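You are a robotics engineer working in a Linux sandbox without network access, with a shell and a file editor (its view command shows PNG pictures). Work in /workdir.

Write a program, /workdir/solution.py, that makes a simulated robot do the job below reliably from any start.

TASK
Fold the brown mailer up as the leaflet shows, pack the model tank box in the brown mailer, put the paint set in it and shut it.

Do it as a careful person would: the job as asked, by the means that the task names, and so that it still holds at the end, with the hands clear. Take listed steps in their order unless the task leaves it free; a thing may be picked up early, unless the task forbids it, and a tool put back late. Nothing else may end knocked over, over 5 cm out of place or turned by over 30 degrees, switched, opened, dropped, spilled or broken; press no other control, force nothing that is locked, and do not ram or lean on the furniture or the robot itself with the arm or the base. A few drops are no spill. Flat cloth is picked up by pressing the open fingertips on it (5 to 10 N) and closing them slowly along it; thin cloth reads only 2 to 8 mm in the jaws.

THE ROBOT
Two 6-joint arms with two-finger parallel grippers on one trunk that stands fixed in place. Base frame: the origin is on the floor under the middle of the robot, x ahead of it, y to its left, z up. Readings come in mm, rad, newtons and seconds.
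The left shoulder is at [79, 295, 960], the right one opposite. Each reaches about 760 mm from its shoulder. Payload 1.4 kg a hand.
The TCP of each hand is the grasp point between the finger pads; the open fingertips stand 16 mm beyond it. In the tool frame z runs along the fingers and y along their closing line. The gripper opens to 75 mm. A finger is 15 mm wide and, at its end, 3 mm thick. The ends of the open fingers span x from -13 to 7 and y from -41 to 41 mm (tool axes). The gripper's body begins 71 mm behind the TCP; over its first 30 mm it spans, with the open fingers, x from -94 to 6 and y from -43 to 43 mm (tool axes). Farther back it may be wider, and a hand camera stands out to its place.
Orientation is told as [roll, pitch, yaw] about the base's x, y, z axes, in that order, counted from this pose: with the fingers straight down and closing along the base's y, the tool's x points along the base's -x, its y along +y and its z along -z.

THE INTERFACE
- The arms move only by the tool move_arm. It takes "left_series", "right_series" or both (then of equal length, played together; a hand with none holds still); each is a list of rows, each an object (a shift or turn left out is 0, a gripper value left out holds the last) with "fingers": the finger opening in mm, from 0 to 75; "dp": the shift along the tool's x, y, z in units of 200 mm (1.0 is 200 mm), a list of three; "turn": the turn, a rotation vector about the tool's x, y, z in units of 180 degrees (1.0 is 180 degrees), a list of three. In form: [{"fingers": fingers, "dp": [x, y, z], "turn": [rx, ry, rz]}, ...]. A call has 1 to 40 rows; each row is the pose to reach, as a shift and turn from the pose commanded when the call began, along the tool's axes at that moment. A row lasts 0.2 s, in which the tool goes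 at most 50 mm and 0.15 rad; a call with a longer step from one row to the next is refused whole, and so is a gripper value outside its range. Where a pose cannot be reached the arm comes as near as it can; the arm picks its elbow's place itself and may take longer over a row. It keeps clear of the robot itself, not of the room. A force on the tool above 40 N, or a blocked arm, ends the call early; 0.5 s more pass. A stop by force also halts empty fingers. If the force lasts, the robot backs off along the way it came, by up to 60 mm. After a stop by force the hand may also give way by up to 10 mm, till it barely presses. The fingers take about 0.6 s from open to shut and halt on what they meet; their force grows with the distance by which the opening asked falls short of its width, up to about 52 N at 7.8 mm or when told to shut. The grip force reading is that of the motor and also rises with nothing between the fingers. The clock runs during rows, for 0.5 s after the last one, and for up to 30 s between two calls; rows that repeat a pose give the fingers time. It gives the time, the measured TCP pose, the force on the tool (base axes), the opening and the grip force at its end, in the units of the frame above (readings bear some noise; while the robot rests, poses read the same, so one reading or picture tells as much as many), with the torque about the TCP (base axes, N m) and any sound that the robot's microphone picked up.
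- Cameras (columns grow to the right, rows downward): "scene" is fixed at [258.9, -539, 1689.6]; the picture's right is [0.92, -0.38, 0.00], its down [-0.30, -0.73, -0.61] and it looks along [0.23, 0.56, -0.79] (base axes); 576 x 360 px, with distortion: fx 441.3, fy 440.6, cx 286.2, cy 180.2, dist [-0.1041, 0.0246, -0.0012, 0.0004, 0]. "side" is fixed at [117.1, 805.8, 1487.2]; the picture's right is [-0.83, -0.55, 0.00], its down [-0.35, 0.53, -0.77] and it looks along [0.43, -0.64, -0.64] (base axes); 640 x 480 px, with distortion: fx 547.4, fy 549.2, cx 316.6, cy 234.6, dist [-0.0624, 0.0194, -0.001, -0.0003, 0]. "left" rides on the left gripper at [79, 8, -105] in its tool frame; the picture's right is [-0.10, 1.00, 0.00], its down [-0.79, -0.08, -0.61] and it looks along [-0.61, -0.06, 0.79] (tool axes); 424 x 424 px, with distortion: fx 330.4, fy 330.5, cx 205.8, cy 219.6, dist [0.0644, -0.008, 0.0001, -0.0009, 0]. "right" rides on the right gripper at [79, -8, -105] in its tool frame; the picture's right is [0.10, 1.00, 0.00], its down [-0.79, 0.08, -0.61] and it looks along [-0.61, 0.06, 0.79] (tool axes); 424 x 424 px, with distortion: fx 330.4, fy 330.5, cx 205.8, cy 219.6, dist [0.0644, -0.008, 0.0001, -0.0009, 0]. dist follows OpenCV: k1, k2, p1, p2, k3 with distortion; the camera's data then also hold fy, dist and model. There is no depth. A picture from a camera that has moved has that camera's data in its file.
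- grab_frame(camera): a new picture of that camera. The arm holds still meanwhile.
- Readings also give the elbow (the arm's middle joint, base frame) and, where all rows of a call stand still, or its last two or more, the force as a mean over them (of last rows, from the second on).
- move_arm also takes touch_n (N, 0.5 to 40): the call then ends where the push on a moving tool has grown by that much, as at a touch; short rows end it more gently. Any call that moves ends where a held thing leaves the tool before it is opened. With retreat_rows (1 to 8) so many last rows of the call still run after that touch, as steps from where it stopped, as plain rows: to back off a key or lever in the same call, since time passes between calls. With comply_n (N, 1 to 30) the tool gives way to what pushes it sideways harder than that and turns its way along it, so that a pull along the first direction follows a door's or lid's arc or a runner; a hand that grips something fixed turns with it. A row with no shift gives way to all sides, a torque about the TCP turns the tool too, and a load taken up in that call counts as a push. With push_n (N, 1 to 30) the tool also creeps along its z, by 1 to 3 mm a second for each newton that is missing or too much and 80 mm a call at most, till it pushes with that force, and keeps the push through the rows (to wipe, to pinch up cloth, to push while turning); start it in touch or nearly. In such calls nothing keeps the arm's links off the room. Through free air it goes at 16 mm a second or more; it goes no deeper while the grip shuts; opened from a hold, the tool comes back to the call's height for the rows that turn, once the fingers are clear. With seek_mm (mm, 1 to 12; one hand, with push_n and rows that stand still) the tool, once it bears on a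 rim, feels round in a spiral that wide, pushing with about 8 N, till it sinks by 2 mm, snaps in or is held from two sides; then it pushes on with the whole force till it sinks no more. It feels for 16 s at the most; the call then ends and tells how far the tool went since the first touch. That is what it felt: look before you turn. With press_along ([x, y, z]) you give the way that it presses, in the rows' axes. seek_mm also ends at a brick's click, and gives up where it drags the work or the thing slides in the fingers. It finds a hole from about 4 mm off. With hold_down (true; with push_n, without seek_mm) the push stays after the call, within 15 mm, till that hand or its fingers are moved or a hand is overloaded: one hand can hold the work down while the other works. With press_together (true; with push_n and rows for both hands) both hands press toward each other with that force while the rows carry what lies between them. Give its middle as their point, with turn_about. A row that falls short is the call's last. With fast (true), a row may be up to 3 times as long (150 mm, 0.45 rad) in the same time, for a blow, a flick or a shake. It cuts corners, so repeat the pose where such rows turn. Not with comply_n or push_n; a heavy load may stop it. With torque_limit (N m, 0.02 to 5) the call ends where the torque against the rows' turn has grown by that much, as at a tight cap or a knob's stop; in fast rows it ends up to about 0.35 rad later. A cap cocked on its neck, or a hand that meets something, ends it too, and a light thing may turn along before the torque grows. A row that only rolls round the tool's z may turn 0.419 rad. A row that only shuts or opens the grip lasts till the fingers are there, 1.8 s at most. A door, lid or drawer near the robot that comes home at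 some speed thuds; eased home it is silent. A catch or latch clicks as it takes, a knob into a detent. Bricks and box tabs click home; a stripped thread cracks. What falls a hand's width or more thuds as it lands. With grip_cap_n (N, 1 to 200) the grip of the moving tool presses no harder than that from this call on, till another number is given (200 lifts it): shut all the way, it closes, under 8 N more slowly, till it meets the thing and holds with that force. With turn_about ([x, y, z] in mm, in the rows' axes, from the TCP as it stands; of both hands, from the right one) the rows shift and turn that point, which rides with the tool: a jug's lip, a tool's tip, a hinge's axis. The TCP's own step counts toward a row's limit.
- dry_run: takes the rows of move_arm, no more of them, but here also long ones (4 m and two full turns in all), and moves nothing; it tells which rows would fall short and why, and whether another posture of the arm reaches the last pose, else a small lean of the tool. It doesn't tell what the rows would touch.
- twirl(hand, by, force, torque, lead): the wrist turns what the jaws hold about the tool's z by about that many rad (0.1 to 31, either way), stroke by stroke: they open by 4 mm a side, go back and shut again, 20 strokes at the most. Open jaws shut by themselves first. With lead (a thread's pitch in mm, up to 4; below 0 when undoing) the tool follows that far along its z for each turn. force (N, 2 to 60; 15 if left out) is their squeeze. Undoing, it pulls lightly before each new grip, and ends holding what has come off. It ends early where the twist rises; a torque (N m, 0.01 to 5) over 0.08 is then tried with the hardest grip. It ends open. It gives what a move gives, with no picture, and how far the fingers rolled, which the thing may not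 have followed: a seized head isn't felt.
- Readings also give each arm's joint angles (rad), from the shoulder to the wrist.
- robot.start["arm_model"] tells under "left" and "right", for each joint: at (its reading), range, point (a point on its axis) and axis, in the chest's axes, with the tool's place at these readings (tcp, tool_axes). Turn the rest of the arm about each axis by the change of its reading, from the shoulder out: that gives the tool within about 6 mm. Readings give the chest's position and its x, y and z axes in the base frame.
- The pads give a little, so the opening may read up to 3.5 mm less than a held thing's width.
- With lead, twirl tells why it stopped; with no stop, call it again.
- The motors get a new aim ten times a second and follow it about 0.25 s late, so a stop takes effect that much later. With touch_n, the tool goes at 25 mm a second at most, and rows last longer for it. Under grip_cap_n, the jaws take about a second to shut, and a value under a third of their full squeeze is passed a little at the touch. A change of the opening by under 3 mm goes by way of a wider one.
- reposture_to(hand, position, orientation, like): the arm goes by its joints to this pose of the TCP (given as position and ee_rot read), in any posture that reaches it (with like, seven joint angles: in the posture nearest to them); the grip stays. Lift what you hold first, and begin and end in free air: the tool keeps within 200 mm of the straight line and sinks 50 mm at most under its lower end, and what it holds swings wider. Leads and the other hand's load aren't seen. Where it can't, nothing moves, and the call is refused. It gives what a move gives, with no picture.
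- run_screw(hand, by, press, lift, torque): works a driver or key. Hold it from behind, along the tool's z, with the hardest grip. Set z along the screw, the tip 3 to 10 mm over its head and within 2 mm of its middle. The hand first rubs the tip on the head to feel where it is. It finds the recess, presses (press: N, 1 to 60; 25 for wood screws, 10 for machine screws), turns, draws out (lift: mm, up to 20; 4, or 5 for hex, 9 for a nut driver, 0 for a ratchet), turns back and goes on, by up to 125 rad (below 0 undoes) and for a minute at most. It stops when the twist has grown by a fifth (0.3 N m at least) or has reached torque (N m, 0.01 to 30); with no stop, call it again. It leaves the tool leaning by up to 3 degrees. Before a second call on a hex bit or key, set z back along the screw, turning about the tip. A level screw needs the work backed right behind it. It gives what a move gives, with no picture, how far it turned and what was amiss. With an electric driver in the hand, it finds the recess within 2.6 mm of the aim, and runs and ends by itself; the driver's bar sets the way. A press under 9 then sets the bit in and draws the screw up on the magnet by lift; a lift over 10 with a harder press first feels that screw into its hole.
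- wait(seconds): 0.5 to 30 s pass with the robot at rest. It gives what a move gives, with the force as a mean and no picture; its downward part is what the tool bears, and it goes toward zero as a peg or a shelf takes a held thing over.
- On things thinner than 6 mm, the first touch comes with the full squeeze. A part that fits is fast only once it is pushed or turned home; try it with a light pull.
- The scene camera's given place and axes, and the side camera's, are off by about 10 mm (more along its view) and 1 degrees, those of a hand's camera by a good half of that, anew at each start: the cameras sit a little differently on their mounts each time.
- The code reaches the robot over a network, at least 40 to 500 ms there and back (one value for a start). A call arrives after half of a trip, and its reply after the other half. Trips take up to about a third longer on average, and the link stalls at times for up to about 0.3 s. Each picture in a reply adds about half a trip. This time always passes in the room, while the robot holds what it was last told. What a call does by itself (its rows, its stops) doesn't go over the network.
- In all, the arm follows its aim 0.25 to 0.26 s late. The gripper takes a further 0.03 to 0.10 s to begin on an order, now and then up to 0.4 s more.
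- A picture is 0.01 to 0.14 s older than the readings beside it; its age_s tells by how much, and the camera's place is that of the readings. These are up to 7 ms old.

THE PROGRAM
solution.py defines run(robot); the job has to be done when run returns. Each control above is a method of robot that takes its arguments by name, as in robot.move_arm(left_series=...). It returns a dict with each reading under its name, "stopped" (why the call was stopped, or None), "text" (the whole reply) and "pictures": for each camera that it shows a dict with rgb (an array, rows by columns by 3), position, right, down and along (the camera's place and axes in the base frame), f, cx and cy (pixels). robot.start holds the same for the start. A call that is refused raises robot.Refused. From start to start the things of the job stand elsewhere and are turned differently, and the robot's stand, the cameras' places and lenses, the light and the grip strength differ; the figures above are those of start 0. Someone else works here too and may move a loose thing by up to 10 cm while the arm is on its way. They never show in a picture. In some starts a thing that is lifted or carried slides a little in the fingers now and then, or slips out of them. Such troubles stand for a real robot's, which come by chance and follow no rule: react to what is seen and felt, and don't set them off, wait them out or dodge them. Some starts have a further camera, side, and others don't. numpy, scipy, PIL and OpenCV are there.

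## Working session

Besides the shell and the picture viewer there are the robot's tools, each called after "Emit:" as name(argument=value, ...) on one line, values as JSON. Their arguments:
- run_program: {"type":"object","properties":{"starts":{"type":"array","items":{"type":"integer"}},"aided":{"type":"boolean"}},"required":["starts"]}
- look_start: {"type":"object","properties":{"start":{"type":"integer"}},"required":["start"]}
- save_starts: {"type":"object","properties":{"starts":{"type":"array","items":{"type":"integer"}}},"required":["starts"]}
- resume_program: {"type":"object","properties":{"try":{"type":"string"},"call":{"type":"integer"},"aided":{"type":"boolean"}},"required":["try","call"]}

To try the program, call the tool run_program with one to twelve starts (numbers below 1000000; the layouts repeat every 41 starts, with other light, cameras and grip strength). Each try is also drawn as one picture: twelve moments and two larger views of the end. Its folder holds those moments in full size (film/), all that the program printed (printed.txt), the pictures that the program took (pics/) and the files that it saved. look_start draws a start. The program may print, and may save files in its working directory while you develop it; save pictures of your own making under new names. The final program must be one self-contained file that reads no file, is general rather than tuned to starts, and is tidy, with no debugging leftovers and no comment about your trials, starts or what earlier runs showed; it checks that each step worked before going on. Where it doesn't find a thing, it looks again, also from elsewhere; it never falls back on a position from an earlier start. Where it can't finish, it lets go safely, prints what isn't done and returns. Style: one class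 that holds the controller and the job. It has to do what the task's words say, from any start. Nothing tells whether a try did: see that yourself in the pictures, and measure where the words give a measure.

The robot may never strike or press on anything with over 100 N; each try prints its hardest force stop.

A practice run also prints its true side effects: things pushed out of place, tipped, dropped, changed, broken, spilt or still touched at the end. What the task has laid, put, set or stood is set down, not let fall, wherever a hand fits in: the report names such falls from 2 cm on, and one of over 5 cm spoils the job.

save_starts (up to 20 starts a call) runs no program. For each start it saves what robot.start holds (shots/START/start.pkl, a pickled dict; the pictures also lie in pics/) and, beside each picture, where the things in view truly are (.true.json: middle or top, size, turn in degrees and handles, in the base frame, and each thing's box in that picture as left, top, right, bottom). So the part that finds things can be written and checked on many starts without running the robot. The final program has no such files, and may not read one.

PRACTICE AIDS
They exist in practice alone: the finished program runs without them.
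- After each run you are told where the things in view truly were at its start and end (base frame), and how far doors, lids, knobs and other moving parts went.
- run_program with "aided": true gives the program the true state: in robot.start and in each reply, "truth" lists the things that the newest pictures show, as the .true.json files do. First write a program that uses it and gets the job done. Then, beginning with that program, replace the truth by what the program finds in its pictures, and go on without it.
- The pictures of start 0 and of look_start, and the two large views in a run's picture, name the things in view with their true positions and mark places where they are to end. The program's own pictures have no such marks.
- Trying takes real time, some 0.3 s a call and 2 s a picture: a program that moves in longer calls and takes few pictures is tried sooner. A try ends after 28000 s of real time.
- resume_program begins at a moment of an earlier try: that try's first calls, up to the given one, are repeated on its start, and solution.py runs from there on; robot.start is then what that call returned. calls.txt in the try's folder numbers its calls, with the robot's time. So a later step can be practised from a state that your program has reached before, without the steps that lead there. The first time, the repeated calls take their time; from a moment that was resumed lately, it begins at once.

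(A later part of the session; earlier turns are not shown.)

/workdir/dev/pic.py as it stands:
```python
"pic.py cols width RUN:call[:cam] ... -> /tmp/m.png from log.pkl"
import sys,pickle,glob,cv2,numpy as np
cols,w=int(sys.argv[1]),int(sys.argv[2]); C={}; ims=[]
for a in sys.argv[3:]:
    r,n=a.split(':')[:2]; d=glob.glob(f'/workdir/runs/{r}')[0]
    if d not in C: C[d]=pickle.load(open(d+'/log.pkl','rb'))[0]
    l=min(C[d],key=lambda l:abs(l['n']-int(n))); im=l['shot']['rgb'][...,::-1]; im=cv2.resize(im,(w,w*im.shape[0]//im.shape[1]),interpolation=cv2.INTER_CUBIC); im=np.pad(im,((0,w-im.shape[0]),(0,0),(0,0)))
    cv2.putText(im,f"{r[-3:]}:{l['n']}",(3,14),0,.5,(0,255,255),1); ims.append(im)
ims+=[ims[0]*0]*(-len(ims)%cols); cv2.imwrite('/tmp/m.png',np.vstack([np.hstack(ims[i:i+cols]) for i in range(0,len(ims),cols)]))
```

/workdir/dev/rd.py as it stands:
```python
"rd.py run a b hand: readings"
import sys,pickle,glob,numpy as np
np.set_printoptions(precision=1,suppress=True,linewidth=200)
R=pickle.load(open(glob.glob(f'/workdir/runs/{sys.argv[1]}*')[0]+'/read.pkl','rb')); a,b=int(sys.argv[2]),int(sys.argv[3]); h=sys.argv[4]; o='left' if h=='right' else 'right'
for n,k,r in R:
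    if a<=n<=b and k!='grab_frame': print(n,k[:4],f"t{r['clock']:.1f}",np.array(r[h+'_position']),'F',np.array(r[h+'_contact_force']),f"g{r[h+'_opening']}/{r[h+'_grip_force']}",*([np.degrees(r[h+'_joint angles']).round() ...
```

Emit:
run_program(starts=[82,91,96,111,121,98,108], aided=true)

```text
start 82: the program ran to its end; ended at 64 s after 31 calls; force stops 0; side effects: none; picture: runs/070_start82/film.png
truly, at the start (base frame, mm): brown mailer middle [451.0, -37.0, 751.0], turned -124.0 degrees; model tank box middle [397.0, 373.0, 760.0], turned -110.0 degrees; brown mailer inside top [454.0, -39.0, 753.0], turned -124.0 degrees; paint set middle [744.0, -78.0, 758.0], turned 180.0 degrees; brown mailer right front ear middle [324.0, -80.0, 751.0], turned to -0.0 degrees (shut 90.0, open 0.0); brown mailer right wall top middle [365.0, -163.0, 751.0], turned to -0.0 degrees (shut 90.0, open 0.0); brown mailer right inner wall middle [347.0, -190.0, 751.0], turned to -0.0 degrees (shut 90.0, open 0.0); brown mailer right outer wall middle [384.0, -135.0, 751.0], turned to -0.0 degrees (shut 90.0, open 0.0); brown mailer left front ear middle [445.0, 98.0, 751.0], turned to -0.0 degrees (shut 90.0, open 0.0); brown mailer right back ear middle [457.0, -171.0, 751.0], turned to 0.0 degrees (shut 90.0, open 0.0); brown mailer front wall middle [384.0, 9.0, 751.0], turned to 0.0 degrees (shut 90.0, open 0.0); brown mailer left outer wall middle [518.0, 62.0, 751.0], turned to -0.0 degrees (shut 90.0, open 0.0); brown mailer left wall top middle [537.0, 90.0, 751.0], turned to -0.0 degrees (shut 90.0, open 0.0); brown mailer back wall middle [519.0, -83.0, 751.0], turned to -0.0 degrees (shut 90.0, open 0.0); brown mailer left inner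 wall middle [556.0, 117.0, 751.0], turned to -0.0 degrees (shut 90.0, open 0.0); brown mailer right lid wing middle [530.0, -210.0, 751.0], turned to 0.0 degrees (shut 90.0, open 0.0)
truly, at the end (base frame, mm): brown mailer middle [451.0, -37.0, 751.0], turned -124.0 degrees; model tank box middle [397.0, 373.0, 760.0], turned -110.0 degrees; brown mailer inside top [454.0, -39.0, 753.0], turned -124.0 degrees; paint set middle [749.0, -76.0, 758.0], turned 180.0 degrees; brown mailer left lid wing middle [641.0, -46.0, 751.0], turned to 0.0 degrees (shut 90.0, open 0.0); brown mailer tuck flap middle [649.0, -171.0, 751.0], turned to -0.0 degrees (shut 90.0, open 0.0); brown mailer lid middle [585.0, -128.0, 751.0], turned to -0.0 degrees (shut 90.0, open 0.0); brown mailer left back ear middle [578.0, 7.0, 751.0], turned to 0.0 degrees (shut 90.0, open 0.0); brown mailer back wall middle [519.0, -83.0, 751.0], turned to -0.0 degrees (shut 90.0, open 0.0); brown mailer right lid wing middle [530.0, -210.0, 751.0], turned to 0.0 degrees (shut 90.0, open 0.0); brown mailer left outer wall middle [518.0, 62.0, 751.0], turned to -0.0 degrees (shut 90.0, open 0.0); brown mailer left wall top middle [537.0, 90.0, 751.0], turned to -0.0 degrees (shut 90.0, open 0.0); brown mailer left inner wall middle [556.0, 117.0, 751.0], turned to -0.0 degrees (shut 90.0, open 0.0); brown mailer right back ear middle [457.0, -171.0, 751.0], turned to 0.0 degrees (shut 90.0, open 0.0); brown mailer left front ear middle [445.0, 98.0, 751.0], turned to -0.0 degrees (shut 90.0, open 0.0); brown mailer right outer wall middle [384.0, -135.0, 751.0], turned to -0.0 degrees (shut 90.0, open 0.0)
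truly, parts that move: brown mailer right front ear turns from 90 (shut) to 0 (open) degrees: -0 at the start, -0 to -0 on the way, -0 at the end; brown mailer right wall top turns from 90 (shut) to 0 (open) degrees: -0 at the start, -0 to -0 on the way, -0 at the end; brown mailer right inner wall turns from 90 (shut) to 0 (open) degrees: -0 at the start, -0 to -0 on the way, -0 at the end; brown mailer right outer wall turns from 90 (shut) to 0 (open) degrees: -0 at the start, -0 to -0 on the way, -0 at the end; brown mailer left front ear turns from 90 (shut) to 0 (open) degrees: -0 at the start, -0 to -0 on the way, -0 at the end; brown mailer right back ear turns from 90 (shut) to 0 (open) degrees: 0 at the start, 0 to 0 on the way, 0 at the end; brown mailer front wall turns from 90 (shut) to 0 (open) degrees: 0 at the start, 0 to 0 on the way, 0 at the end; brown mailer left outer wall turns from 90 (shut) to 0 (open) degrees: -0 at the start, -0 to -0 on the way, -0 at the end
T a move was cut short: stopped in row 2 (right hand): the arm was blocked (hand on something outside); the commanded pose is now the measured one troubles 0

start 91: the program ran to its end; ended at 75 s after 49 calls; force stops 0; side effects: none; picture: runs/070_start91/film.png
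truly, at the start (base frame, mm): brown mailer middle [456.0, 76.0, 751.0], turned -101.0 degrees; model tank box middle [555.0, 393.0, 760.0], turned -166.0 degrees; brown mailer inside top [460.0, 75.0, 753.0], turned -101.0 degrees; paint set middle [767.0, -129.0, 758.0], turned 140.0 degrees; brown mailer left front ear middle [397.0, 196.0, 751.0], turned to -0.0 degrees (shut 90.0, open 0.0); brown mailer right inner wall middle [422.0, -107.0, 751.0], turned to -0.0 degrees (shut 90.0, open 0.0); brown mailer left inner wall middle [491.0, 258.0, 751.0], turned to -0.0 degrees (shut 90.0, open 0.0); brown mailer left wall top middle [485.0, 226.0, 751.0], turned to -0.0 degrees (shut 90.0, open 0.0); brown mailer right wall top middle [428.0, -75.0, 751.0], turned to -0.0 degrees (shut 90.0, open 0.0); brown mailer left outer wall middle [478.0, 193.0, 751.0], turned to -0.0 degrees (shut 90.0, open 0.0)
truly, at the end (base frame, mm): brown mailer middle [456.0, 76.0, 751.0], turned -101.0 degrees; model tank box middle [555.0, 393.0, 760.0], turned -166.0 degrees; brown mailer inside top [460.0, 75.0, 753.0], turned -101.0 degrees; paint set middle [766.0, -133.0, 758.0], turned 133.0 degrees; brown mailer right lid wing middle [598.0, -52.0, 751.0], turned to 0.0 degrees (shut 90.0, open 0.0); brown mailer right back ear middle [516.0, -45.0, 751.0], turned to 0.0 degrees (shut 90.0, open 0.0); brown mailer left front ear middle [397.0, 196.0, 751.0], turned to -0.0 degrees (shut 90.0, open 0.0); brown mailer right inner wall middle [422.0, -107.0, 751.0], turned to -0.0 degrees (shut 90.0, open 0.0); brown mailer right wall top middle [428.0, -75.0, 751.0], turned to -0.0 degrees (shut 90.0, open 0.0); brown mailer tuck flap middle [691.0, 32.0, 751.0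], turned to -0.0 degrees (shut 90.0, open 0.0); brown mailer lid middle [616.0, 46.0, 751.0], turned to -0.0 degrees (shut 90.0, open 0.0); brown mailer right outer wall middle [435.0, -41.0, 751.0], turned to -0.0 degrees (shut 90.0, open 0.0); brown mailer left inner wall middle [491.0, 258.0, 751.0], turned to -0.0 degrees (shut 90.0, open 0.0); brown mailer left wall top middle [485.0, 226.0, 751.0], turned to -0.0 degrees (shut 90.0, open 0.0); brown mailer left outer wall middle [478.0, 193.0, 751.0], turned to -0.0 degrees (shut 90.0, open 0.0); brown mailer back wall middle [537.0, 61.0, 751.0], turned to -0.0 degrees (shut 90.0, open 0.0)
truly, parts that move: brown mailer left front ear turns from 90 (shut) to 0 (open) degrees: -0 at the start, -0 to -0 on the way, -0 at the end; brown mailer right inner wall turns from 90 (shut) to 0 (open) degrees: -0 at the start, -0 to -0 on the way, -0 at the end; brown mailer left inner wall turns from 90 (shut) to 0 (open) degrees: -0 at the start, -0 to -0 on the way, -0 at the end; brown mailer left wall top turns from 90 (shut) to 0 (open) degrees: -0 at the start, -0 to -0 on the way, -0 at the end; brown mailer right wall top turns from 90 (shut) to 0 (open) degrees: -0 at the start, -0 to -0 on the way, -0 at the end; brown mailer left outer wall turns from 90 (shut) to 0 (open) degrees: -0 at the start, -0 to -0 on the way, -0 at the end; brown mailer front wall turns from 90 (shut) to 0 (open) degrees: 0 at the start, 0 to 0 on the way, 0 at the end; brown mailer left back ear turns from 90 (shut) to 0 (open) degrees: 0 at the start, 0 to 0 on the way, 0 at the end
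[49] find_thing r paint r0.6 at [ 748. -129.] e[-4. -0.  0.] 0 tilt0 troubles 0

start 96: the program ran to its end; ended at 55 s after 31 calls; force stops 0; side effects: none; picture: runs/070_start96/film.png
truly, at the start (base frame, mm): brown mailer middle [458.0, 8.0, 751.0], turned -67.0 degrees; model tank box middle [633.0, 314.0, 760.0], turned -71.0 degrees; brown mailer inside top [462.0, 9.0, 753.0], turned -67.0 degrees; paint set middle [773.0, -122.0, 758.0], turned 55.0 degrees; brown mailer left inner wall middle [387.0, 179.0, 751.0], turned to -0.0 degrees (shut 90.0, open 0.0); brown mailer left wall top middle [399.0, 149.0, 751.0], turned to -0.0 degrees (shut 90.0, open 0.0); brown mailer right front ear middle [425.0, -122.0, 751.0], turned to -0.0 degrees (shut 90.0, open 0.0)
truly, at the end (base frame, mm): brown mailer middle [458.0, 8.0, 751.0], turned -67.0 degrees; model tank box middle [633.0, 314.0, 760.0], turned -71.0 degrees; brown mailer inside top [462.0, 9.0, 753.0], turned -67.0 degrees; paint set middle [770.0, -123.0, 758.0], turned 55.0 degrees; brown mailer right lid wing middle [646.0, -22.0, 751.0], turned to 0.0 degrees (shut 90.0, open 0.0); brown mailer right back ear middle [574.0, -61.0, 751.0], turned to 0.0 degrees (shut 90.0, open 0.0); brown mailer right inner wall middle [529.0, -164.0, 751.0], turned to -0.0 degrees (shut 90.0, open 0.0); brown mailer right wall top middle [517.0, -133.0, 751.0], turned to -0.0 degrees (shut 90.0, open 0.0); brown mailer right outer wall middle [504.0, -102.0, 751.0], turned to -0.0 degrees (shut 90.0, open 0.0); brown mailer left inner wall middle [387.0, 179.0, 751.0], turned to -0.0 degrees (shut 90.0, open 0.0); brown mailer lid middle [608.0, 70.0, 751.0], turned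 to -0.0 degrees (shut 90.0, open 0.0); brown mailer tuck flap middle [679.0, 100.0, 751.0], turned to -0.0 degrees (shut 90.0, open 0.0); brown mailer left wall top middle [399.0, 149.0, 751.0], turned to -0.0 degrees (shut 90.0, open 0.0); brown mailer back wall middle [534.0, 39.0, 751.0], turned to -0.0 degrees (shut 90.0, open 0.0); brown mailer left outer wall middle [412.0, 118.0, 751.0], turned to -0.0 degrees (shut 90.0, open 0.0); brown mailer left front ear middle [342.0, 76.0, 751.0], turned to -0.0 degrees (shut 90.0, open 0.0)
truly, parts that move: brown mailer left inner wall turns from 90 (shut) to 0 (open) degrees: -0 at the start, -0 to -0 on the way, -0 at the end; brown mailer left wall top turns from 90 (shut) to 0 (open) degrees: -0 at the start, -0 to -0 on the way, -0 at the end; brown mailer right front ear turns from 90 (shut) to 0 (open) degrees: -0 at the start, -0 to -0 on the way, -0 at the end; brown mailer left outer wall turns from 90 (shut) to 0 (open) degrees: -0 at the start, -0 to -0 on the way, -0 at the end; brown mailer left front ear turns from 90 (shut) to 0 (open) degrees: -0 at the start, -0 to -0 on the way, -0 at the end; brown mailer left back ear turns from 90 (shut) to 0 (open) degrees: 0 at the start, 0 to 0 on the way, 0 at the end; brown mailer right inner wall turns from 90 (shut) to 0 (open) degrees: -0 at the start, -0 to -0 on the way, -0 at the end; brown mailer right wall top turns from 90 (shut) to 0 (open) degrees: -0 at the start, -0 to -0 on the way, -0 at the end
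T a move was cut short: stopped in row 3 (right hand): the arm was blocked (hand on something outside); the commanded pose is now the measured one troubles 0

start 111: the program ran to its end; ended at 74 s after 42 calls; force stops 0; side effects: none; picture: runs/070_start111/film.png
truly, at the start (base frame, mm): brown mailer middle [502.0, 38.0, 751.0], turned 67.0 degrees; model tank box middle [522.0, 400.0, 760.0], turned 42.0 degrees; brown mailer inside top [499.0, 40.0, 753.0], turned 67.0 degrees; paint set middle [778.0, -221.0, 758.0], turned 106.0 degrees; brown mailer right lid wing middle [391.0, 193.0, 751.0], turned to 0.0 degrees (shut 90.0, open 0.0); brown mailer tuck flap middle [282.0, 130.0, 751.0], turned to -0.0 degrees (shut 90.0, open 0.0); brown mailer lid middle [352.0, 101.0, 751.0], turned to -0.0 degrees (shut 90.0, open 0.0); brown mailer right back ear middle [470.0, 168.0, 751.0], turned to 0.0 degrees (shut 90.0, open 0.0); brown mailer back wall middle [427.0, 70.0, 751.0], turned to -0.0 degrees (shut 90.0, open 0.0); brown mailer left lid wing middle [314.0, 9.0, 751.0], turned to 0.0 degrees (shut 90.0, open 0.0); brown mailer right outer wall middle [548.0, 148.0, 751.0], turned to -0.0 degrees (shut 90.0, open 0.0); brown mailer right wall top middle [561.0, 179.0, 751.0], turned to -0.0 degrees (shut 90.0, open 0.0); brown mailer left back ear middle [387.0, -30.0, 751.0], turned to 0.0 degrees (shut 90.0, open 0.0); brown mailer right inner wall middle [574.0, 210.0, 751.0], turned to -0.0 degrees (shut 90.0, open 0.0); brown mailer right front ear middle [618.0, 106.0, 751.0], turned to -0.0 degrees (shut 90.0, open 0.0); brown mailer left outer wall middle [457.0, -72.0, 751.0], turned to -0.0 degrees (shut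 90.0, open 0.0)
truly, at the end (base frame, mm): brown mailer middle [502.0, 38.0, 751.0], turned 67.0 degrees; model tank box middle [522.0, 400.0, 760.0], turned 42.0 degrees; paint set middle [787.0, -220.0, 758.0], turned 103.0 degrees; brown mailer left front ear middle [535.0, -92.0, 751.0], turned to -0.0 degrees (shut 90.0, open 0.0); brown mailer right lid wing middle [391.0, 193.0, 751.0], turned to 0.0 degrees (shut 90.0, open 0.0); brown mailer tuck flap middle [282.0, 130.0, 751.0], turned to -0.0 degrees (shut 90.0, open 0.0); brown mailer left inner wall middle [431.0, -133.0, 751.0], turned to -0.0 degrees (shut 90.0, open 0.0); brown mailer left wall top middle [444.0, -103.0, 751.0], turned to -0.0 degrees (shut 90.0, open 0.0); brown mailer left outer wall middle [457.0, -72.0, 751.0], turned to -0.0 degrees (shut 90.0, open 0.0); brown mailer lid middle [352.0, 101.0, 751.0], turned to -0.0 degrees (shut 90.0, open 0.0); brown mailer front wall middle [578.0, 7.0, 751.0], turned to 0.0 degrees (shut 90.0, open 0.0); brown mailer right back ear middle [470.0, 168.0, 751.0], turned to 0.0 degrees (shut 90.0, open 0.0); brown mailer back wall middle [427.0, 70.0, 751.0], turned to -0.0 degrees (shut 90.0, open 0.0); brown mailer right wall top middle [561.0, 179.0, 751.0], turned to -0.0 degrees (shut 90.0, open 0.0); brown mailer right inner wall middle [574.0, 210.0, 751.0], turned to -0.0 degrees (shut 90.0, open 0.0); brown mailer right outer wall middle [548.0, 148.0, 751.0], turned to -0.0 degrees (shut 90.0, open 0.0)
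truly, parts that move: brown mailer right lid wing turns from 90 (shut) to 0 (open) degrees: 0 at the start, 0 to 0 on the way, 0 at the end; brown mailer tuck flap turns from 90 (shut) to 0 (open) degrees: -0 at the start, -0 to -0 on the way, -0 at the end; brown mailer lid turns from 90 (shut) to 0 (open) degrees: -0 at the start, -0 to -0 on the way, -0 at the end; brown mailer right back ear turns from 90 (shut) to 0 (open) degrees: 0 at the start, 0 to 0 on the way, 0 at the end; brown mailer back wall turns from 90 (shut) to 0 (open) degrees: -0 at the start, -0 to -0 on the way, -0 at the end; brown mailer left lid wing turns from 90 (shut) to 0 (open) degrees: 0 at the start, 0 to 0 on the way, 0 at the end; brown mailer right outer wall turns from 90 (shut) to 0 (open) degrees: -0 at the start, -0 to -0 on the way, -0 at the end; brown mailer right wall top turns from 90 (shut) to 0 (open) degrees: -0 at the start, -0 to -0 on the way, -0 at the end
[42] find_thing r paint r0.5 at [ 775. -226.] e[-2. -7.  0.] -1 tilt0 troubles 0

start 121: the program ran to its end; ended at 71 s after 42 calls; force stops 0; side effects: none; picture: runs/070_start121/film.png
truly, at the start (base frame, mm): brown mailer middle [486.0, 66.0, 751.0], turned -101.0 degrees; model tank box middle [392.0, 362.0, 760.0], turned 78.0 degrees; brown mailer inside top [490.0, 65.0, 753.0], turned -101.0 degrees; paint set middle [750.0, -150.0, 758.0], turned 178.0 degrees; brown mailer right inner wall middle [452.0, -117.0, 751.0], turned to -0.0 degrees (shut 90.0, open 0.0); brown mailer left front ear middle [427.0, 187.0, 751.0], turned to -0.0 degrees (shut 90.0, open 0.0); brown mailer left inner wall middle [520.0, 249.0, 751.0], turned to -0.0 degrees (shut 90.0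, open 0.0); brown mailer right wall top middle [458.0, -84.0, 751.0], turned to -0.0 degrees (shut 90.0, open 0.0); brown mailer left wall top middle [514.0, 216.0, 751.0], turned to -0.0 degrees (shut 90.0, open 0.0)
truly, at the end (base frame, mm): brown mailer middle [486.0, 66.0, 751.0], turned -101.0 degrees; model tank box middle [392.0, 362.0, 760.0], turned 78.0 degrees; brown mailer inside top [490.0, 65.0, 753.0], turned -101.0 degrees; paint set middle [758.0, -148.0, 758.0], turned 179.0 degrees; brown mailer right lid wing middle [628.0, -61.0, 751.0], turned to 0.0 degrees (shut 90.0, open 0.0); brown mailer right back ear middle [546.0, -54.0, 751.0], turned to 0.0 degrees (shut 90.0, open 0.0); brown mailer left front ear middle [427.0, 187.0, 751.0], turned to -0.0 degrees (shut 90.0, open 0.0); brown mailer lid middle [646.0, 36.0, 751.0], turned to -0.0 degrees (shut 90.0, open 0.0); brown mailer tuck flap middle [721.0, 22.0, 751.0], turned to -0.0 degrees (shut 90.0, open 0.0); brown mailer back wall middle [567.0, 51.0, 751.0], turned to -0.0 degrees (shut 90.0, open 0.0); brown mailer left inner wall middle [520.0, 249.0, 751.0], turned to -0.0 degrees (shut 90.0, open 0.0); brown mailer left wall top middle [514.0, 216.0, 751.0], turned to -0.0 degrees (shut 90.0, open 0.0); brown mailer left outer wall middle [508.0, 183.0, 751.0], turned to -0.0 degrees (shut 90.0, open 0.0); brown mailer right front ear middle [387.0, -25.0, 751.0], turned to -0.0 degrees (shut 90.0, open 0.0); brown mailer front wall middle [406.0, 81.0, 751.0], turned to 0.0 degrees (shut 90.0, open 0.0); brown mailer left lid wing middle [664.0, 134.0, 751.0], turned to 0.0 degrees (shut 90.0, open 0.0)
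truly, parts that move: brown mailer right inner wall turns from 90 (shut) to 0 (open) degrees: -0 at the start, -0 to -0 on the way, -0 at the end; brown mailer left front ear turns from 90 (shut) to 0 (open) degrees: -0 at the start, -0 to -0 on the way, -0 at the end; brown mailer left inner wall turns from 90 (shut) to 0 (open) degrees: -0 at the start, -0 to -0 on the way, -0 at the end; brown mailer right wall top turns from 90 (shut) to 0 (open) degrees: -0 at the start, -0 to -0 on the way, -0 at the end; brown mailer left wall top turns from 90 (shut) to 0 (open) degrees: -0 at the start, -0 to -0 on the way, -0 at the end; brown mailer left outer wall turns from 90 (shut) to 0 (open) degrees: -0 at the start, -0 to -0 on the way, -0 at the end; brown mailer front wall turns from 90 (shut) to 0 (open) degrees: 0 at the start, 0 to 0 on the way, 0 at the end; brown mailer right front ear turns from 90 (shut) to 0 (open) degrees: -0 at the start, -0 to -0 on the way, -0 at the end
[42] find_thing r paint r0.5 at [ 746. -155.] e[-1. -4.  0.] -0 tilt0 troubles 0

start 98: the program ran to its end; ended at 43 s after 26 calls; force stops 0; side effects: none; picture: runs/070_start98/film.png
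truly, at the start (base frame, mm): brown mailer middle [387.0, 73.0, 751.0], turned -100.0 degrees; model tank box middle [291.0, 315.0, 760.0], turned 15.0 degrees; brown mailer inside top [391.0, 72.0, 753.0], turned -100.0 degrees; paint set middle [561.0, -141.0, 758.0], turned 175.0 degrees; brown mailer left front ear middle [326.0, 193.0, 751.0], turned to -0.0 degrees (shut 90.0, open 0.0); brown mailer left outer wall middle [407.0, 190.0, 751.0], turned to -0.0 degrees (shut 90.0, open 0.0); brown mailer left wall top middle [413.0, 224.0, 751.0], turned to -0.0 degrees (shut 90.0, open 0.0); brown mailer left inner wall middle [419.0, 256.0, 751.0], turned to -0.0 degrees (shut 90.0, open 0.0); brown mailer front wall middle [307.0, 87.0, 751.0], turned to 0.0 degrees (shut 90.0, open 0.0); brown mailer left back ear middle [485.0, 165.0, 751.0], turned to 0.0 degrees (shut 90.0, open 0.0); brown mailer back wall middle [468.0, 59.0, 751.0], turned to -0.0 degrees (shut 90.0, open 0.0); brown mailer right front ear middle [289.0, -19.0, 751.0], turned to -0.0 degrees (shut 90.0, open 0.0); brown mailer left lid wing middle [564.0, 143.0, 751.0], turned to 0.0 degrees (shut 90.0, open 0.0); brown mailer right outer wall middle [367.0, -44.0, 751.0], turned to -0.0 degrees (shut 90.0, open 0.0); brown mailer lid middle [547.0, 45.0, 751.0], turned to -0.0 degrees (shut 90.0, open 0.0); brown mailer right back ear middle [448.0, -47.0, 751.0], turned to 0.0 degrees (shut 90.0, open 0.0)
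truly, at the end (base frame, mm): brown mailer middle [387.0, 73.0, 751.0], turned -100.0 degrees; model tank box middle [291.0, 315.0, 760.0], turned 15.0 degrees; brown mailer inside top [391.0, 72.0, 753.0], turned -100.0 degrees; paint set middle [561.0, -141.0, 758.0], turned 175.0 degrees; brown mailer right lid wing middle [530.0, -53.0, 751.0], turned to 0.0 degrees (shut 90.0, open 0.0); brown mailer right back ear middle [448.0, -47.0, 751.0], turned to 0.0 degrees (shut 90.0, open 0.0); brown mailer right inner wall middle [355.0, -110.0, 751.0], turned to -0.0 degrees (shut 90.0, open 0.0); brown mailer right wall top middle [361.0, -78.0, 751.0], turned to -0.0 degrees (shut 90.0, open 0.0); brown mailer right outer wall middle [367.0, -44.0, 751.0], turned to -0.0 degrees (shut 90.0, open 0.0); brown mailer left front ear middle [326.0, 193.0, 751.0], turned to -0.0 degrees (shut 90.0, open 0.0); brown mailer left inner wall middle [419.0, 256.0, 751.0], turned to -0.0 degrees (shut 90.0, open 0.0); brown mailer left wall top middle [413.0, 224.0, 751.0], turned to -0.0 degrees (shut 90.0, open 0.0); brown mailer left outer wall middle [407.0, 190.0, 751.0], turned to -0.0 degrees (shut 90.0, open 0.0); brown mailer lid middle [547.0, 45.0, 751.0], turned to -0.0 degrees (shut 90.0, open 0.0); brown mailer back wall middle [468.0, 59.0, 751.0], turned to -0.0 degrees (shut 90.0, open 0.0); brown mailer tuck flap middle [623.0, 32.0, 751.0], turned to -0.0 degrees (shut 90.0, open 0.0)
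truly, parts that move: brown mailer left front ear turns from 90 (shut) to 0 (open) degrees: -0 at the start, -0 to -0 on the way, -0 at the end; brown mailer left outer wall turns from 90 (shut) to 0 (open) degrees: -0 at the start, -0 to -0 on the way, -0 at the end; brown mailer left wall top turns from 90 (shut) to 0 (open) degrees: -0 at the start, -0 to -0 on the way, -0 at the end; brown mailer left inner wall turns from 90 (shut) to 0 (open) degrees: -0 at the start, -0 to -0 on the way, -0 at the end; brown mailer front wall turns from 90 (shut) to 0 (open) degrees: 0 at the start, 0 to 0 on the way, 0 at the end; brown mailer left back ear turns from 90 (shut) to 0 (open) degrees: 0 at the start, 0 to 0 on the way, 0 at the end; brown mailer back wall turns from 90 (shut) to 0 (open) degrees: -0 at the start, -0 to -0 on the way, -0 at the end; brown mailer right front ear turns from 90 (shut) to 0 (open) degrees: -0 at the start, -0 to -0 on the way, -0 at the end
[26] find_thing r paint r0.5 at [ 549. -145.] e[-3. -0.  0.] 1 tilt0 troubles 0

start 108: the program ran to its end; ended at 46 s after 26 calls; force stops 0; side effects: none; picture: runs/070_start108/film.png
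truly, at the start (base frame, mm): brown mailer middle [336.0, 17.0, 751.0], turned -71.0 degrees; model tank box middle [270.0, 345.0, 760.0], turned -109.0 degrees; brown mailer inside top [340.0, 18.0, 753.0], turned -71.0 degrees; paint set middle [478.0, -173.0, 758.0], turned -99.0 degrees; brown mailer left wall top middle [286.0, 162.0, 751.0], turned to -0.0 degrees (shut 90.0, open 0.0); brown mailer left inner wall middle [275.0, 193.0, 751.0], turned to -0.0 degrees (shut 90.0, open 0.0); brown mailer left outer wall middle [297.0, 130.0, 751.0], turned to -0.0 degrees (shut 90.0, open 0.0); brown mailer left back ear middle [377.0, 145.0, 751.0], turned to 0.0 degrees (shut 90.0, open 0.0); brown mailer left front ear middle [225.0, 92.0, 751.0], turned to -0.0 degrees (shut 90.0, open 0.0); brown mailer left lid wing middle [457.0, 164.0, 751.0], turned to 0.0 degrees (shut 90.0, open 0.0); brown mailer back wall middle [414.0, 44.0, 751.0], turned to -0.0 degrees (shut 90.0, open 0.0); brown mailer front wall middle [259.0, -10.0, 751.0], turned to 0.0 degrees (shut 90.0, open 0.0); brown mailer lid middle [490.0, 71.0, 751.0], turned to -0.0 degrees (shut 90.0, open 0.0); brown mailer right back ear middle [448.0, -58.0, 751.0], turned to 0.0 degrees (shut 90.0, open 0.0); brown mailer right outer wall middle [375.0, -95.0, 751.0], turned to -0.0 degrees (shut 90.0, open 0.0); brown mailer tuck flap middle [562.0, 96.0, 751.0], turned to -0.0 degrees (shut 90.0, open 0.0)
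truly, at the end (base frame, mm): brown mailer middle [336.0, 17.0, 751.0], turned -71.0 degrees; model tank box middle [270.0, 345.0, 760.0], turned -109.0 degrees; brown mailer inside top [340.0, 18.0, 753.0], turned -71.0 degrees; paint set middle [478.0, -173.0, 758.0], turned -99.0 degrees; brown mailer right inner wall middle [397.0, -158.0, 751.0], turned to -0.0 degrees (shut 90.0, open 0.0); brown mailer right wall top middle [386.0, -127.0, 751.0], turned to -0.0 degrees (shut 90.0, open 0.0); brown mailer right outer wall middle [375.0, -95.0, 751.0], turned to -0.0 degrees (shut 90.0, open 0.0); brown mailer right front ear middle [295.0, -111.0, 751.0], turned to -0.0 degrees (shut 90.0, open 0.0); brown mailer right back ear middle [448.0, -58.0, 751.0], turned to 0.0 degrees (shut 90.0, open 0.0); brown mailer left inner wall middle [275.0, 193.0, 751.0], turned to -0.0 degrees (shut 90.0, open 0.0); brown mailer left wall top middle [286.0, 162.0, 751.0], turned to -0.0 degrees (shut 90.0, open 0.0); brown mailer right lid wing middle [522.0, -23.0, 751.0], turned to 0.0 degrees (shut 90.0, open 0.0); brown mailer left back ear middle [377.0, 145.0, 751.0], turned to 0.0 degrees (shut 90.0, open 0.0); brown mailer left outer wall middle [297.0, 130.0, 751.0], turned to -0.0 degrees (shut 90.0, open 0.0); brown mailer front wall middle [259.0, -10.0, 751.0], turned to 0.0 degrees (shut 90.0, open 0.0); brown mailer back wall middle [414.0, 44.0, 751.0], turned to -0.0 degrees (shut 90.0, open 0.0)
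truly, parts that move: brown mailer left wall top turns from 90 (shut) to 0 (open) degrees: -0 at the start, -0 to -0 on the way, -0 at the end; brown mailer left inner wall turns from 90 (shut) to 0 (open) degrees: -0 at the start, -0 to -0 on the way, -0 at the end; brown mailer left outer wall turns from 90 (shut) to 0 (open) degrees: -0 at the start, -0 to -0 on the way, -0 at the end; brown mailer left back ear turns from 90 (shut) to 0 (open) degrees: 0 at the start, 0 to 0 on the way, 0 at the end; brown mailer left front ear turns from 90 (shut) to 0 (open) degrees: -0 at the start, -0 to -0 on the way, -0 at the end; brown mailer left lid wing turns from 90 (shut) to 0 (open) degrees: 0 at the start, 0 to 0 on the way, 0 at the end; brown mailer back wall turns from 90 (shut) to 0 (open) degrees: -0 at the start, -0 to -0 on the way, -0 at the end; brown mailer front wall turns from 90 (shut) to 0 (open) degrees: 0 at the start, 0 to 0 on the way, 0 at the end
[26] find_thing r paint r0.4 at [ 478. -163.] e[4. 5. 0.] 2 tilt0 troubles 0
```

```bash
cd /workdir; for s in 82 91 96 111 121; do echo == $s; tail -n +5 runs/070_start$s/log.txt | cut -c1-170; done; grep -h find_thing runs/070_start{98,108}/log.txt; cat /tmp/all.txt
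```

```text
== 82
edge 272.5 box [452.2 -25.5] -123.0 bias [ 1.2 11.5]
[23] find_thing l model r0.8 at [387. 386.] e[-11.   2.   0.] 2 tilt0
[26] find_thing r paint r0.8 at [743. -53.] e[-3. 14.  0.] 2 tilt0
  pull paint [643. -73.]
  TXT 30 stopped in row 4 (right hand): the arm was blocked (hand on something outside); the commanded pose is now the measured one
  TXT 31 stopped in row 2 (right hand): the arm was blocked (hand on something outside); the commanded pose is now the measured one
T a move was cut short: stopped in row 2 (right hand): the arm was blocked (hand on something outside); the commanded pose is now the measured one
[31 t64] end x=451 y=-37 yaw=-124
== 91
edge 312.5 box [441.5  80.1] -100.0 bias [-14.5   4.1]
[23] find_thing l model r2.0 at [534. 400.] e[-6.  3.  0.] 1 tilt0
[25] find_thing l model r1.8 at [534. 399.] e[-7.  2.  0.] 1 tilt0
[26] likely_places s model r4.6 at [594. 382.] e[ 54. -15.   0.] -6 tilt0
[28] find_thing l model r2.8 at [539. 397.] e[-1. -0.  0.] 1 tilt0
[30] find_thing l model r1.5 at [536. 400.] e[-5.  2.  0.] 0 tilt0
[33] find_thing r paint r0.4 at [ 748. -123.] e[-4.  2.  0.] 2 tilt0
  pull paint [ 648. -143.]
  land pull_thing rise4 r(131,310,20) m(-4,5,5) F(-4,5,6) g16.0/0 [  51.   11. -106.]
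[40 t61] pull_thin:1353.1 r(132,300,18) m(-7,5,8) F(-2,5,5) g15.9/0 x=456 y=76 yaw=-101
[42 t63] pull_thin:1353.2 r(156,274,3) m(8,-3,-7) F(0,2,7) g16.0/0 
[44 t66] pull_thin:1354.1 r(181,214,5) m(4,1,-5) F(-2,7,3) g16.1/0 
[47] find_thing r paint r0.5 at [ 747. -128.] e[-5.  1.  0.] 1 tilt0
[49] find_thing r paint r0.6 at [ 748. -129.] e[-4. -0.  0.] 0 tilt0
[49 t75] end x=456 y=76 yaw=-101
== 96
[20 t27] survey s q34 e(-1,-18,-2)
[20 t27] survey s q75 e(-1,-16,-2)
edge 342.5 box [463.8  -1.2] -69.0 bias [ 5.8 -9.2]
[23] find_thing l model r0.4 at [651. 297.] e[13. -8.  0.] -2 tilt0
[26] find_thing r paint r0.5 at [ 769. -143.] e[ -9. -11.   0.] -1 tilt0
  pull paint [ 669. -163.]
  land pull_thing rise4 r(253,207,19) m(-0,4,5) F(1,6,6) g16.3/0 [  43.   17. -104.]
  TXT 30 stopped in row 4 (right hand): the arm was blocked (hand on something outside); the commanded pose is now the measured one
  TXT 31 stopped in row 3 (right hand): the arm was blocked (hand on something outside); the commanded pose is now the measured one
T a move was cut short: stopped in row 3 (right hand): the arm was blocked (hand on something outside); the commanded pose is now the measured one
[31 t55] end x=458 y=8 yaw=-67
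== 111
[20 t29] survey s q53 e(-28,13,-0)
[20 t29] survey s q8 e(-28,13,-0)
edge 322.5 box [492.   38.3] 67.0 bias [-10.    0.3]
[23] find_thing l model r0.4 at [513. 401.] e[1. 0. 0.] -0 tilt0
[26] find_thing r paint r0.4 at [ 762. -227.] e[-6. -6.  0.] -1 tilt0
  pull paint [ 662. -247.]
  land pull_thing rise4 r(-117,-331,19) m(1,-4,5) F(-2,3,7) g16.2/0 [  46.   13. -102.]
[33 t59] pull_thin:1353.1 r(-124,-315,8) m(-1,2,-3) F(2,-3,7) g17.4/2 x=502 y=38 yaw=67
[35 t62] pull_thin:1353.2 r(-134,-300,3) m(-1,-0,-8) F(3,-7,5) g16.4/0 
[37 t64] pull_thin:1354.1 r(-169,-242,5) m(-3,-2,-6) F(3,-7,5) g16.4/0 
[40] find_thing r paint r0.4 at [ 772. -226.] e[-4. -6.  0.] -1 tilt0
[42] find_thing r paint r0.5 at [ 775. -226.] e[-2. -7.  0.] -1 tilt0
[42 t74] end x=502 y=38 yaw=67
== 121
edge 267.5 box [474.4  63.4] -101.0 bias [-11.6  -2.6]
[23] find_thing l model r0.5 at [380. 359.] e[-1. -0.  0.] -0 tilt0
[26] find_thing r paint r0.5 at [ 736. -153.] e[-3. -1.  0.] 1 tilt0
  pull paint [ 636. -173.]
  land pull_thing rise4 r(168,264,19) m(-3,4,4) F(-1,4,7) g16.1/0 [  58.   15. -104.]
[33 t57] pull_thin:1353.1 r(171,256,18) m(-4,5,7) F(-2,3,8) g16.0/0 x=486 y=66 yaw=-101
[35 t59] pull_thin:1353.2 r(181,231,3) m(-2,-2,-9) F(-3,6,5) g15.9/0 
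[37 t62] pull_thin:1354.1 r(211,170,5) m(1,1,-6) F(-2,6,4) g15.9/0 
[40] find_thing r paint r0.6 at [ 742. -155.] e[-4. -5.  0.] -0 tilt0
[42] find_thing r paint r0.5 at [ 746. -155.] e[-1. -4.  0.] -0 tilt0
[42 t71] end x=486 y=66 yaw=-101
[23] find_thing l model r0.5 at [282. 313.] e[-0.  2.  0.] -0 tilt0
[26] find_thing r paint r0.5 at [ 549. -145.] e[-3. -0.  0.] 1 tilt0
[23] find_thing l model r0.6 at [254. 349.] e[-11.  -1.   0.] 1 tilt0
[26] find_thing r paint r0.4 at [ 478. -163.] e[4. 5. 0.] 2 tilt0
0 (451,-37,-124) e280 pulls1 
1 (441,35,-84) e280 pulls0 
2 (356,-88,-91) e230 pulls0 
3 (349,-78,-59) e230 pulls0 
4 (454,-48,-87) e230 pulls0 
5 (470,-118,-70) e230 pulls0 
6 (359,-21,-83) e180 pulls0 
7 (444,130,-117) e280 pulls0 
8 (349,1,-99) e180 pulls0 
9 (456,76,-101) e330 pulls1 
10 (328,-25,-118) e180 pulls0 
11 (391,108,-103) e230 pulls0 
12 (363,-13,-88) e230 pulls0 
13 (471,-92,-74) e330 pulls0 
14 (458,8,-67) e330 pulls1 
15 (352,-45,-82) e280 pulls0 
16 (387,73,-100) e180 pulls0 
17 (345,-36,-87) e230 pulls0 
18 (483,-31,14) e230 pulls0 
19 (419,-96,-88) e180 pulls0 
20 (353,33,-95) e230 pulls0 
21 (466,30,14) e230 pulls0 
22 (470,-41,-77) e280 pulls0 
23 (367,-165,-83) e230 pulls0 
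24 (417,3,-70) e280 pulls0 
25 (330,101,-98) e180 pulls0 
26 (336,17,-71) e180 pulls0 
27 (312,-88,-83) e180 pulls0 
28 (321,99,-81) e180 pulls0 
29 (502,38,67) e330 pulls1 
30 (289,29,-111) e180 pulls0 
31 (452,117,-95) e280 pulls0 
32 (367,-10,-92) e230 pulls0 
33 (305,57,-99) e180 pulls0 
34 (411,-54,-78) e280 pulls0 
35 (354,-37,-105) e180 pulls0 
36 (421,-121,-85) e280 pulls0 
37 (462,-80,-56) e230 pulls0 
38 (396,11,150) e180 pulls0 
39 (486,66,-101) e280 pulls1 
40 (379,-60,-82) e180 pulls0 
```

```bash
cd /workdir; python dev/pic.py 4 420 070*91:40 070*91:42 070*111:33 070*111:35 070*121:33 070*121:35 070*96:26 070*82:26; python dev/rd.py 070_start82 27 31 right j;  python dev/rd.py 070_start96 27 31 right j; python dev/rd.py 070_start121 27 38 right j; ls runs/070_start82/film
```

```text
27 move t57.3 [701.8 -84.3 797.7] F [2.  1.  0.7] g17.0/0.1 [ 14.  71.   0.  49.  20.  88. 107.] 
28 move t58.4 [701.5 -87.2 795.3] F [-9.1 -1.6  1.4] g17.0/0.1 [ 14.  72.   0.  49.  20.  88. 107.] 
29 move t60.2 [708.3 -85.3 779.7] F [-0.7  0.7  2.6] g17.0/0.1 [ 14.  74.   0.  48.  15.  88. 106.] 
30 move t62.5 [710.5 -84.  782.8] F [ 3.1  0.3 -1.6] g17.0/0.1 [ 14.  74.   0.  48.  15.  88. 106.] stopped in row 4 (right hand): the arm w
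31 move t64.2 [711.3 -82.7 783.2] F [ 4.1  1.1 -1. ] g17.0/0.1 [ 14.  74.   0.  50.  13.  88. 107.] stopped in row 2 (right hand): the arm w
27 move t48.2 [ 732.8 -147.1  807. ] F [-5.6 -1.5  1.1] g16.7/0.1 [  17.   74.    0.   44.   19.   93. -103.] 
28 move t49.8 [ 739.2 -144.7  790.8] F [0.8 0.6 3.4] g16.6/0.1 [  17.   77.    0.   42.   16.   93. -104.] 
29 move t51.3 [ 736.6 -145.4  787.3] F [5.6 1.3 6.2] g16.3/0.1 [  17.   76.    0.   44.   15.   93. -104.] 
30 move t53.3 [ 734.8 -146.6  794. ] F [0.6 0.8 0.8] g16.8/0.0 [  17.   73.    0.   52.    8.   94. -104.] stopped in row 4 (right hand): the arm w
31 move t55.0 [ 735.1 -146.7  795.8] F [ 0.4  0.8 -0.1] g16.8/0.0 [  17.   73.    0.   52.    8.   94. -104.] stopped in row 3 (right hand): the arm w
27 move t50.0 [ 702.2 -150.5  816.9] F [-2.5 -0.4  1.1] g16.7/0.1 [  17.   64.    0.   58.   18.   91. -104.] 
28 move t50.9 [ 700.7 -150.7  809.3] F [-4.3 -1.6  0.6] g16.7/0.1 [  17.   65.    0.   58.   18.   91. -103.] 
29 move t52.0 [ 701.4 -150.1  814.1] F [ 5.1  1.  -0.2] g16.7/0.0 [  17.   65.    0.   57.   19.   91. -103.] 
30 move t53.6 [ 706.2 -148.1  794.9] F [-5.9 -1.4  3.6] g16.6/0.1 [  17.   67.    0.   58.   14.   91. -104.] 
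31 move t55.1 [ 705.6 -147.8  792.1] F [3.7 0.7 6.7] g16.1/0.0 [  17.   67.    0.   58.   14.   91. -104.] 
32 move t56.6 [ 696.6 -149.7  790. ] F [3.6 1.5 7.8] g16.0/0.2 [  17.   65.    0.   64.   10.   91. -103.] 
34 move t59.2 [ 670.6 -153.7  774.5] F [6.1 1.6 4.5] g15.9/0.1 [  18.   62.    0.   74.    6.   91. -103.] 
36 move t61.6 [ 604.2 -171.9  774.4] F [6.4 1.2 3.8] g15.9/0.0 [  18.   49.    0.   99.   -7.   91. -102.] 
38 move t63.8 [ 603.5 -172.6  816.6] F [-0.4 -0.6 -1.9] g16.6/0.1 [  18.   43.    0.   98.    0.   92. -103.] 
00_0s.png
01_4s.png
02_10s.png
03_15s.png
04_21s.png
05_26s.png
06_32s.png
07_39s.png
08_48s.png
09_57s.png
10_62s.png
11_64s.png
```

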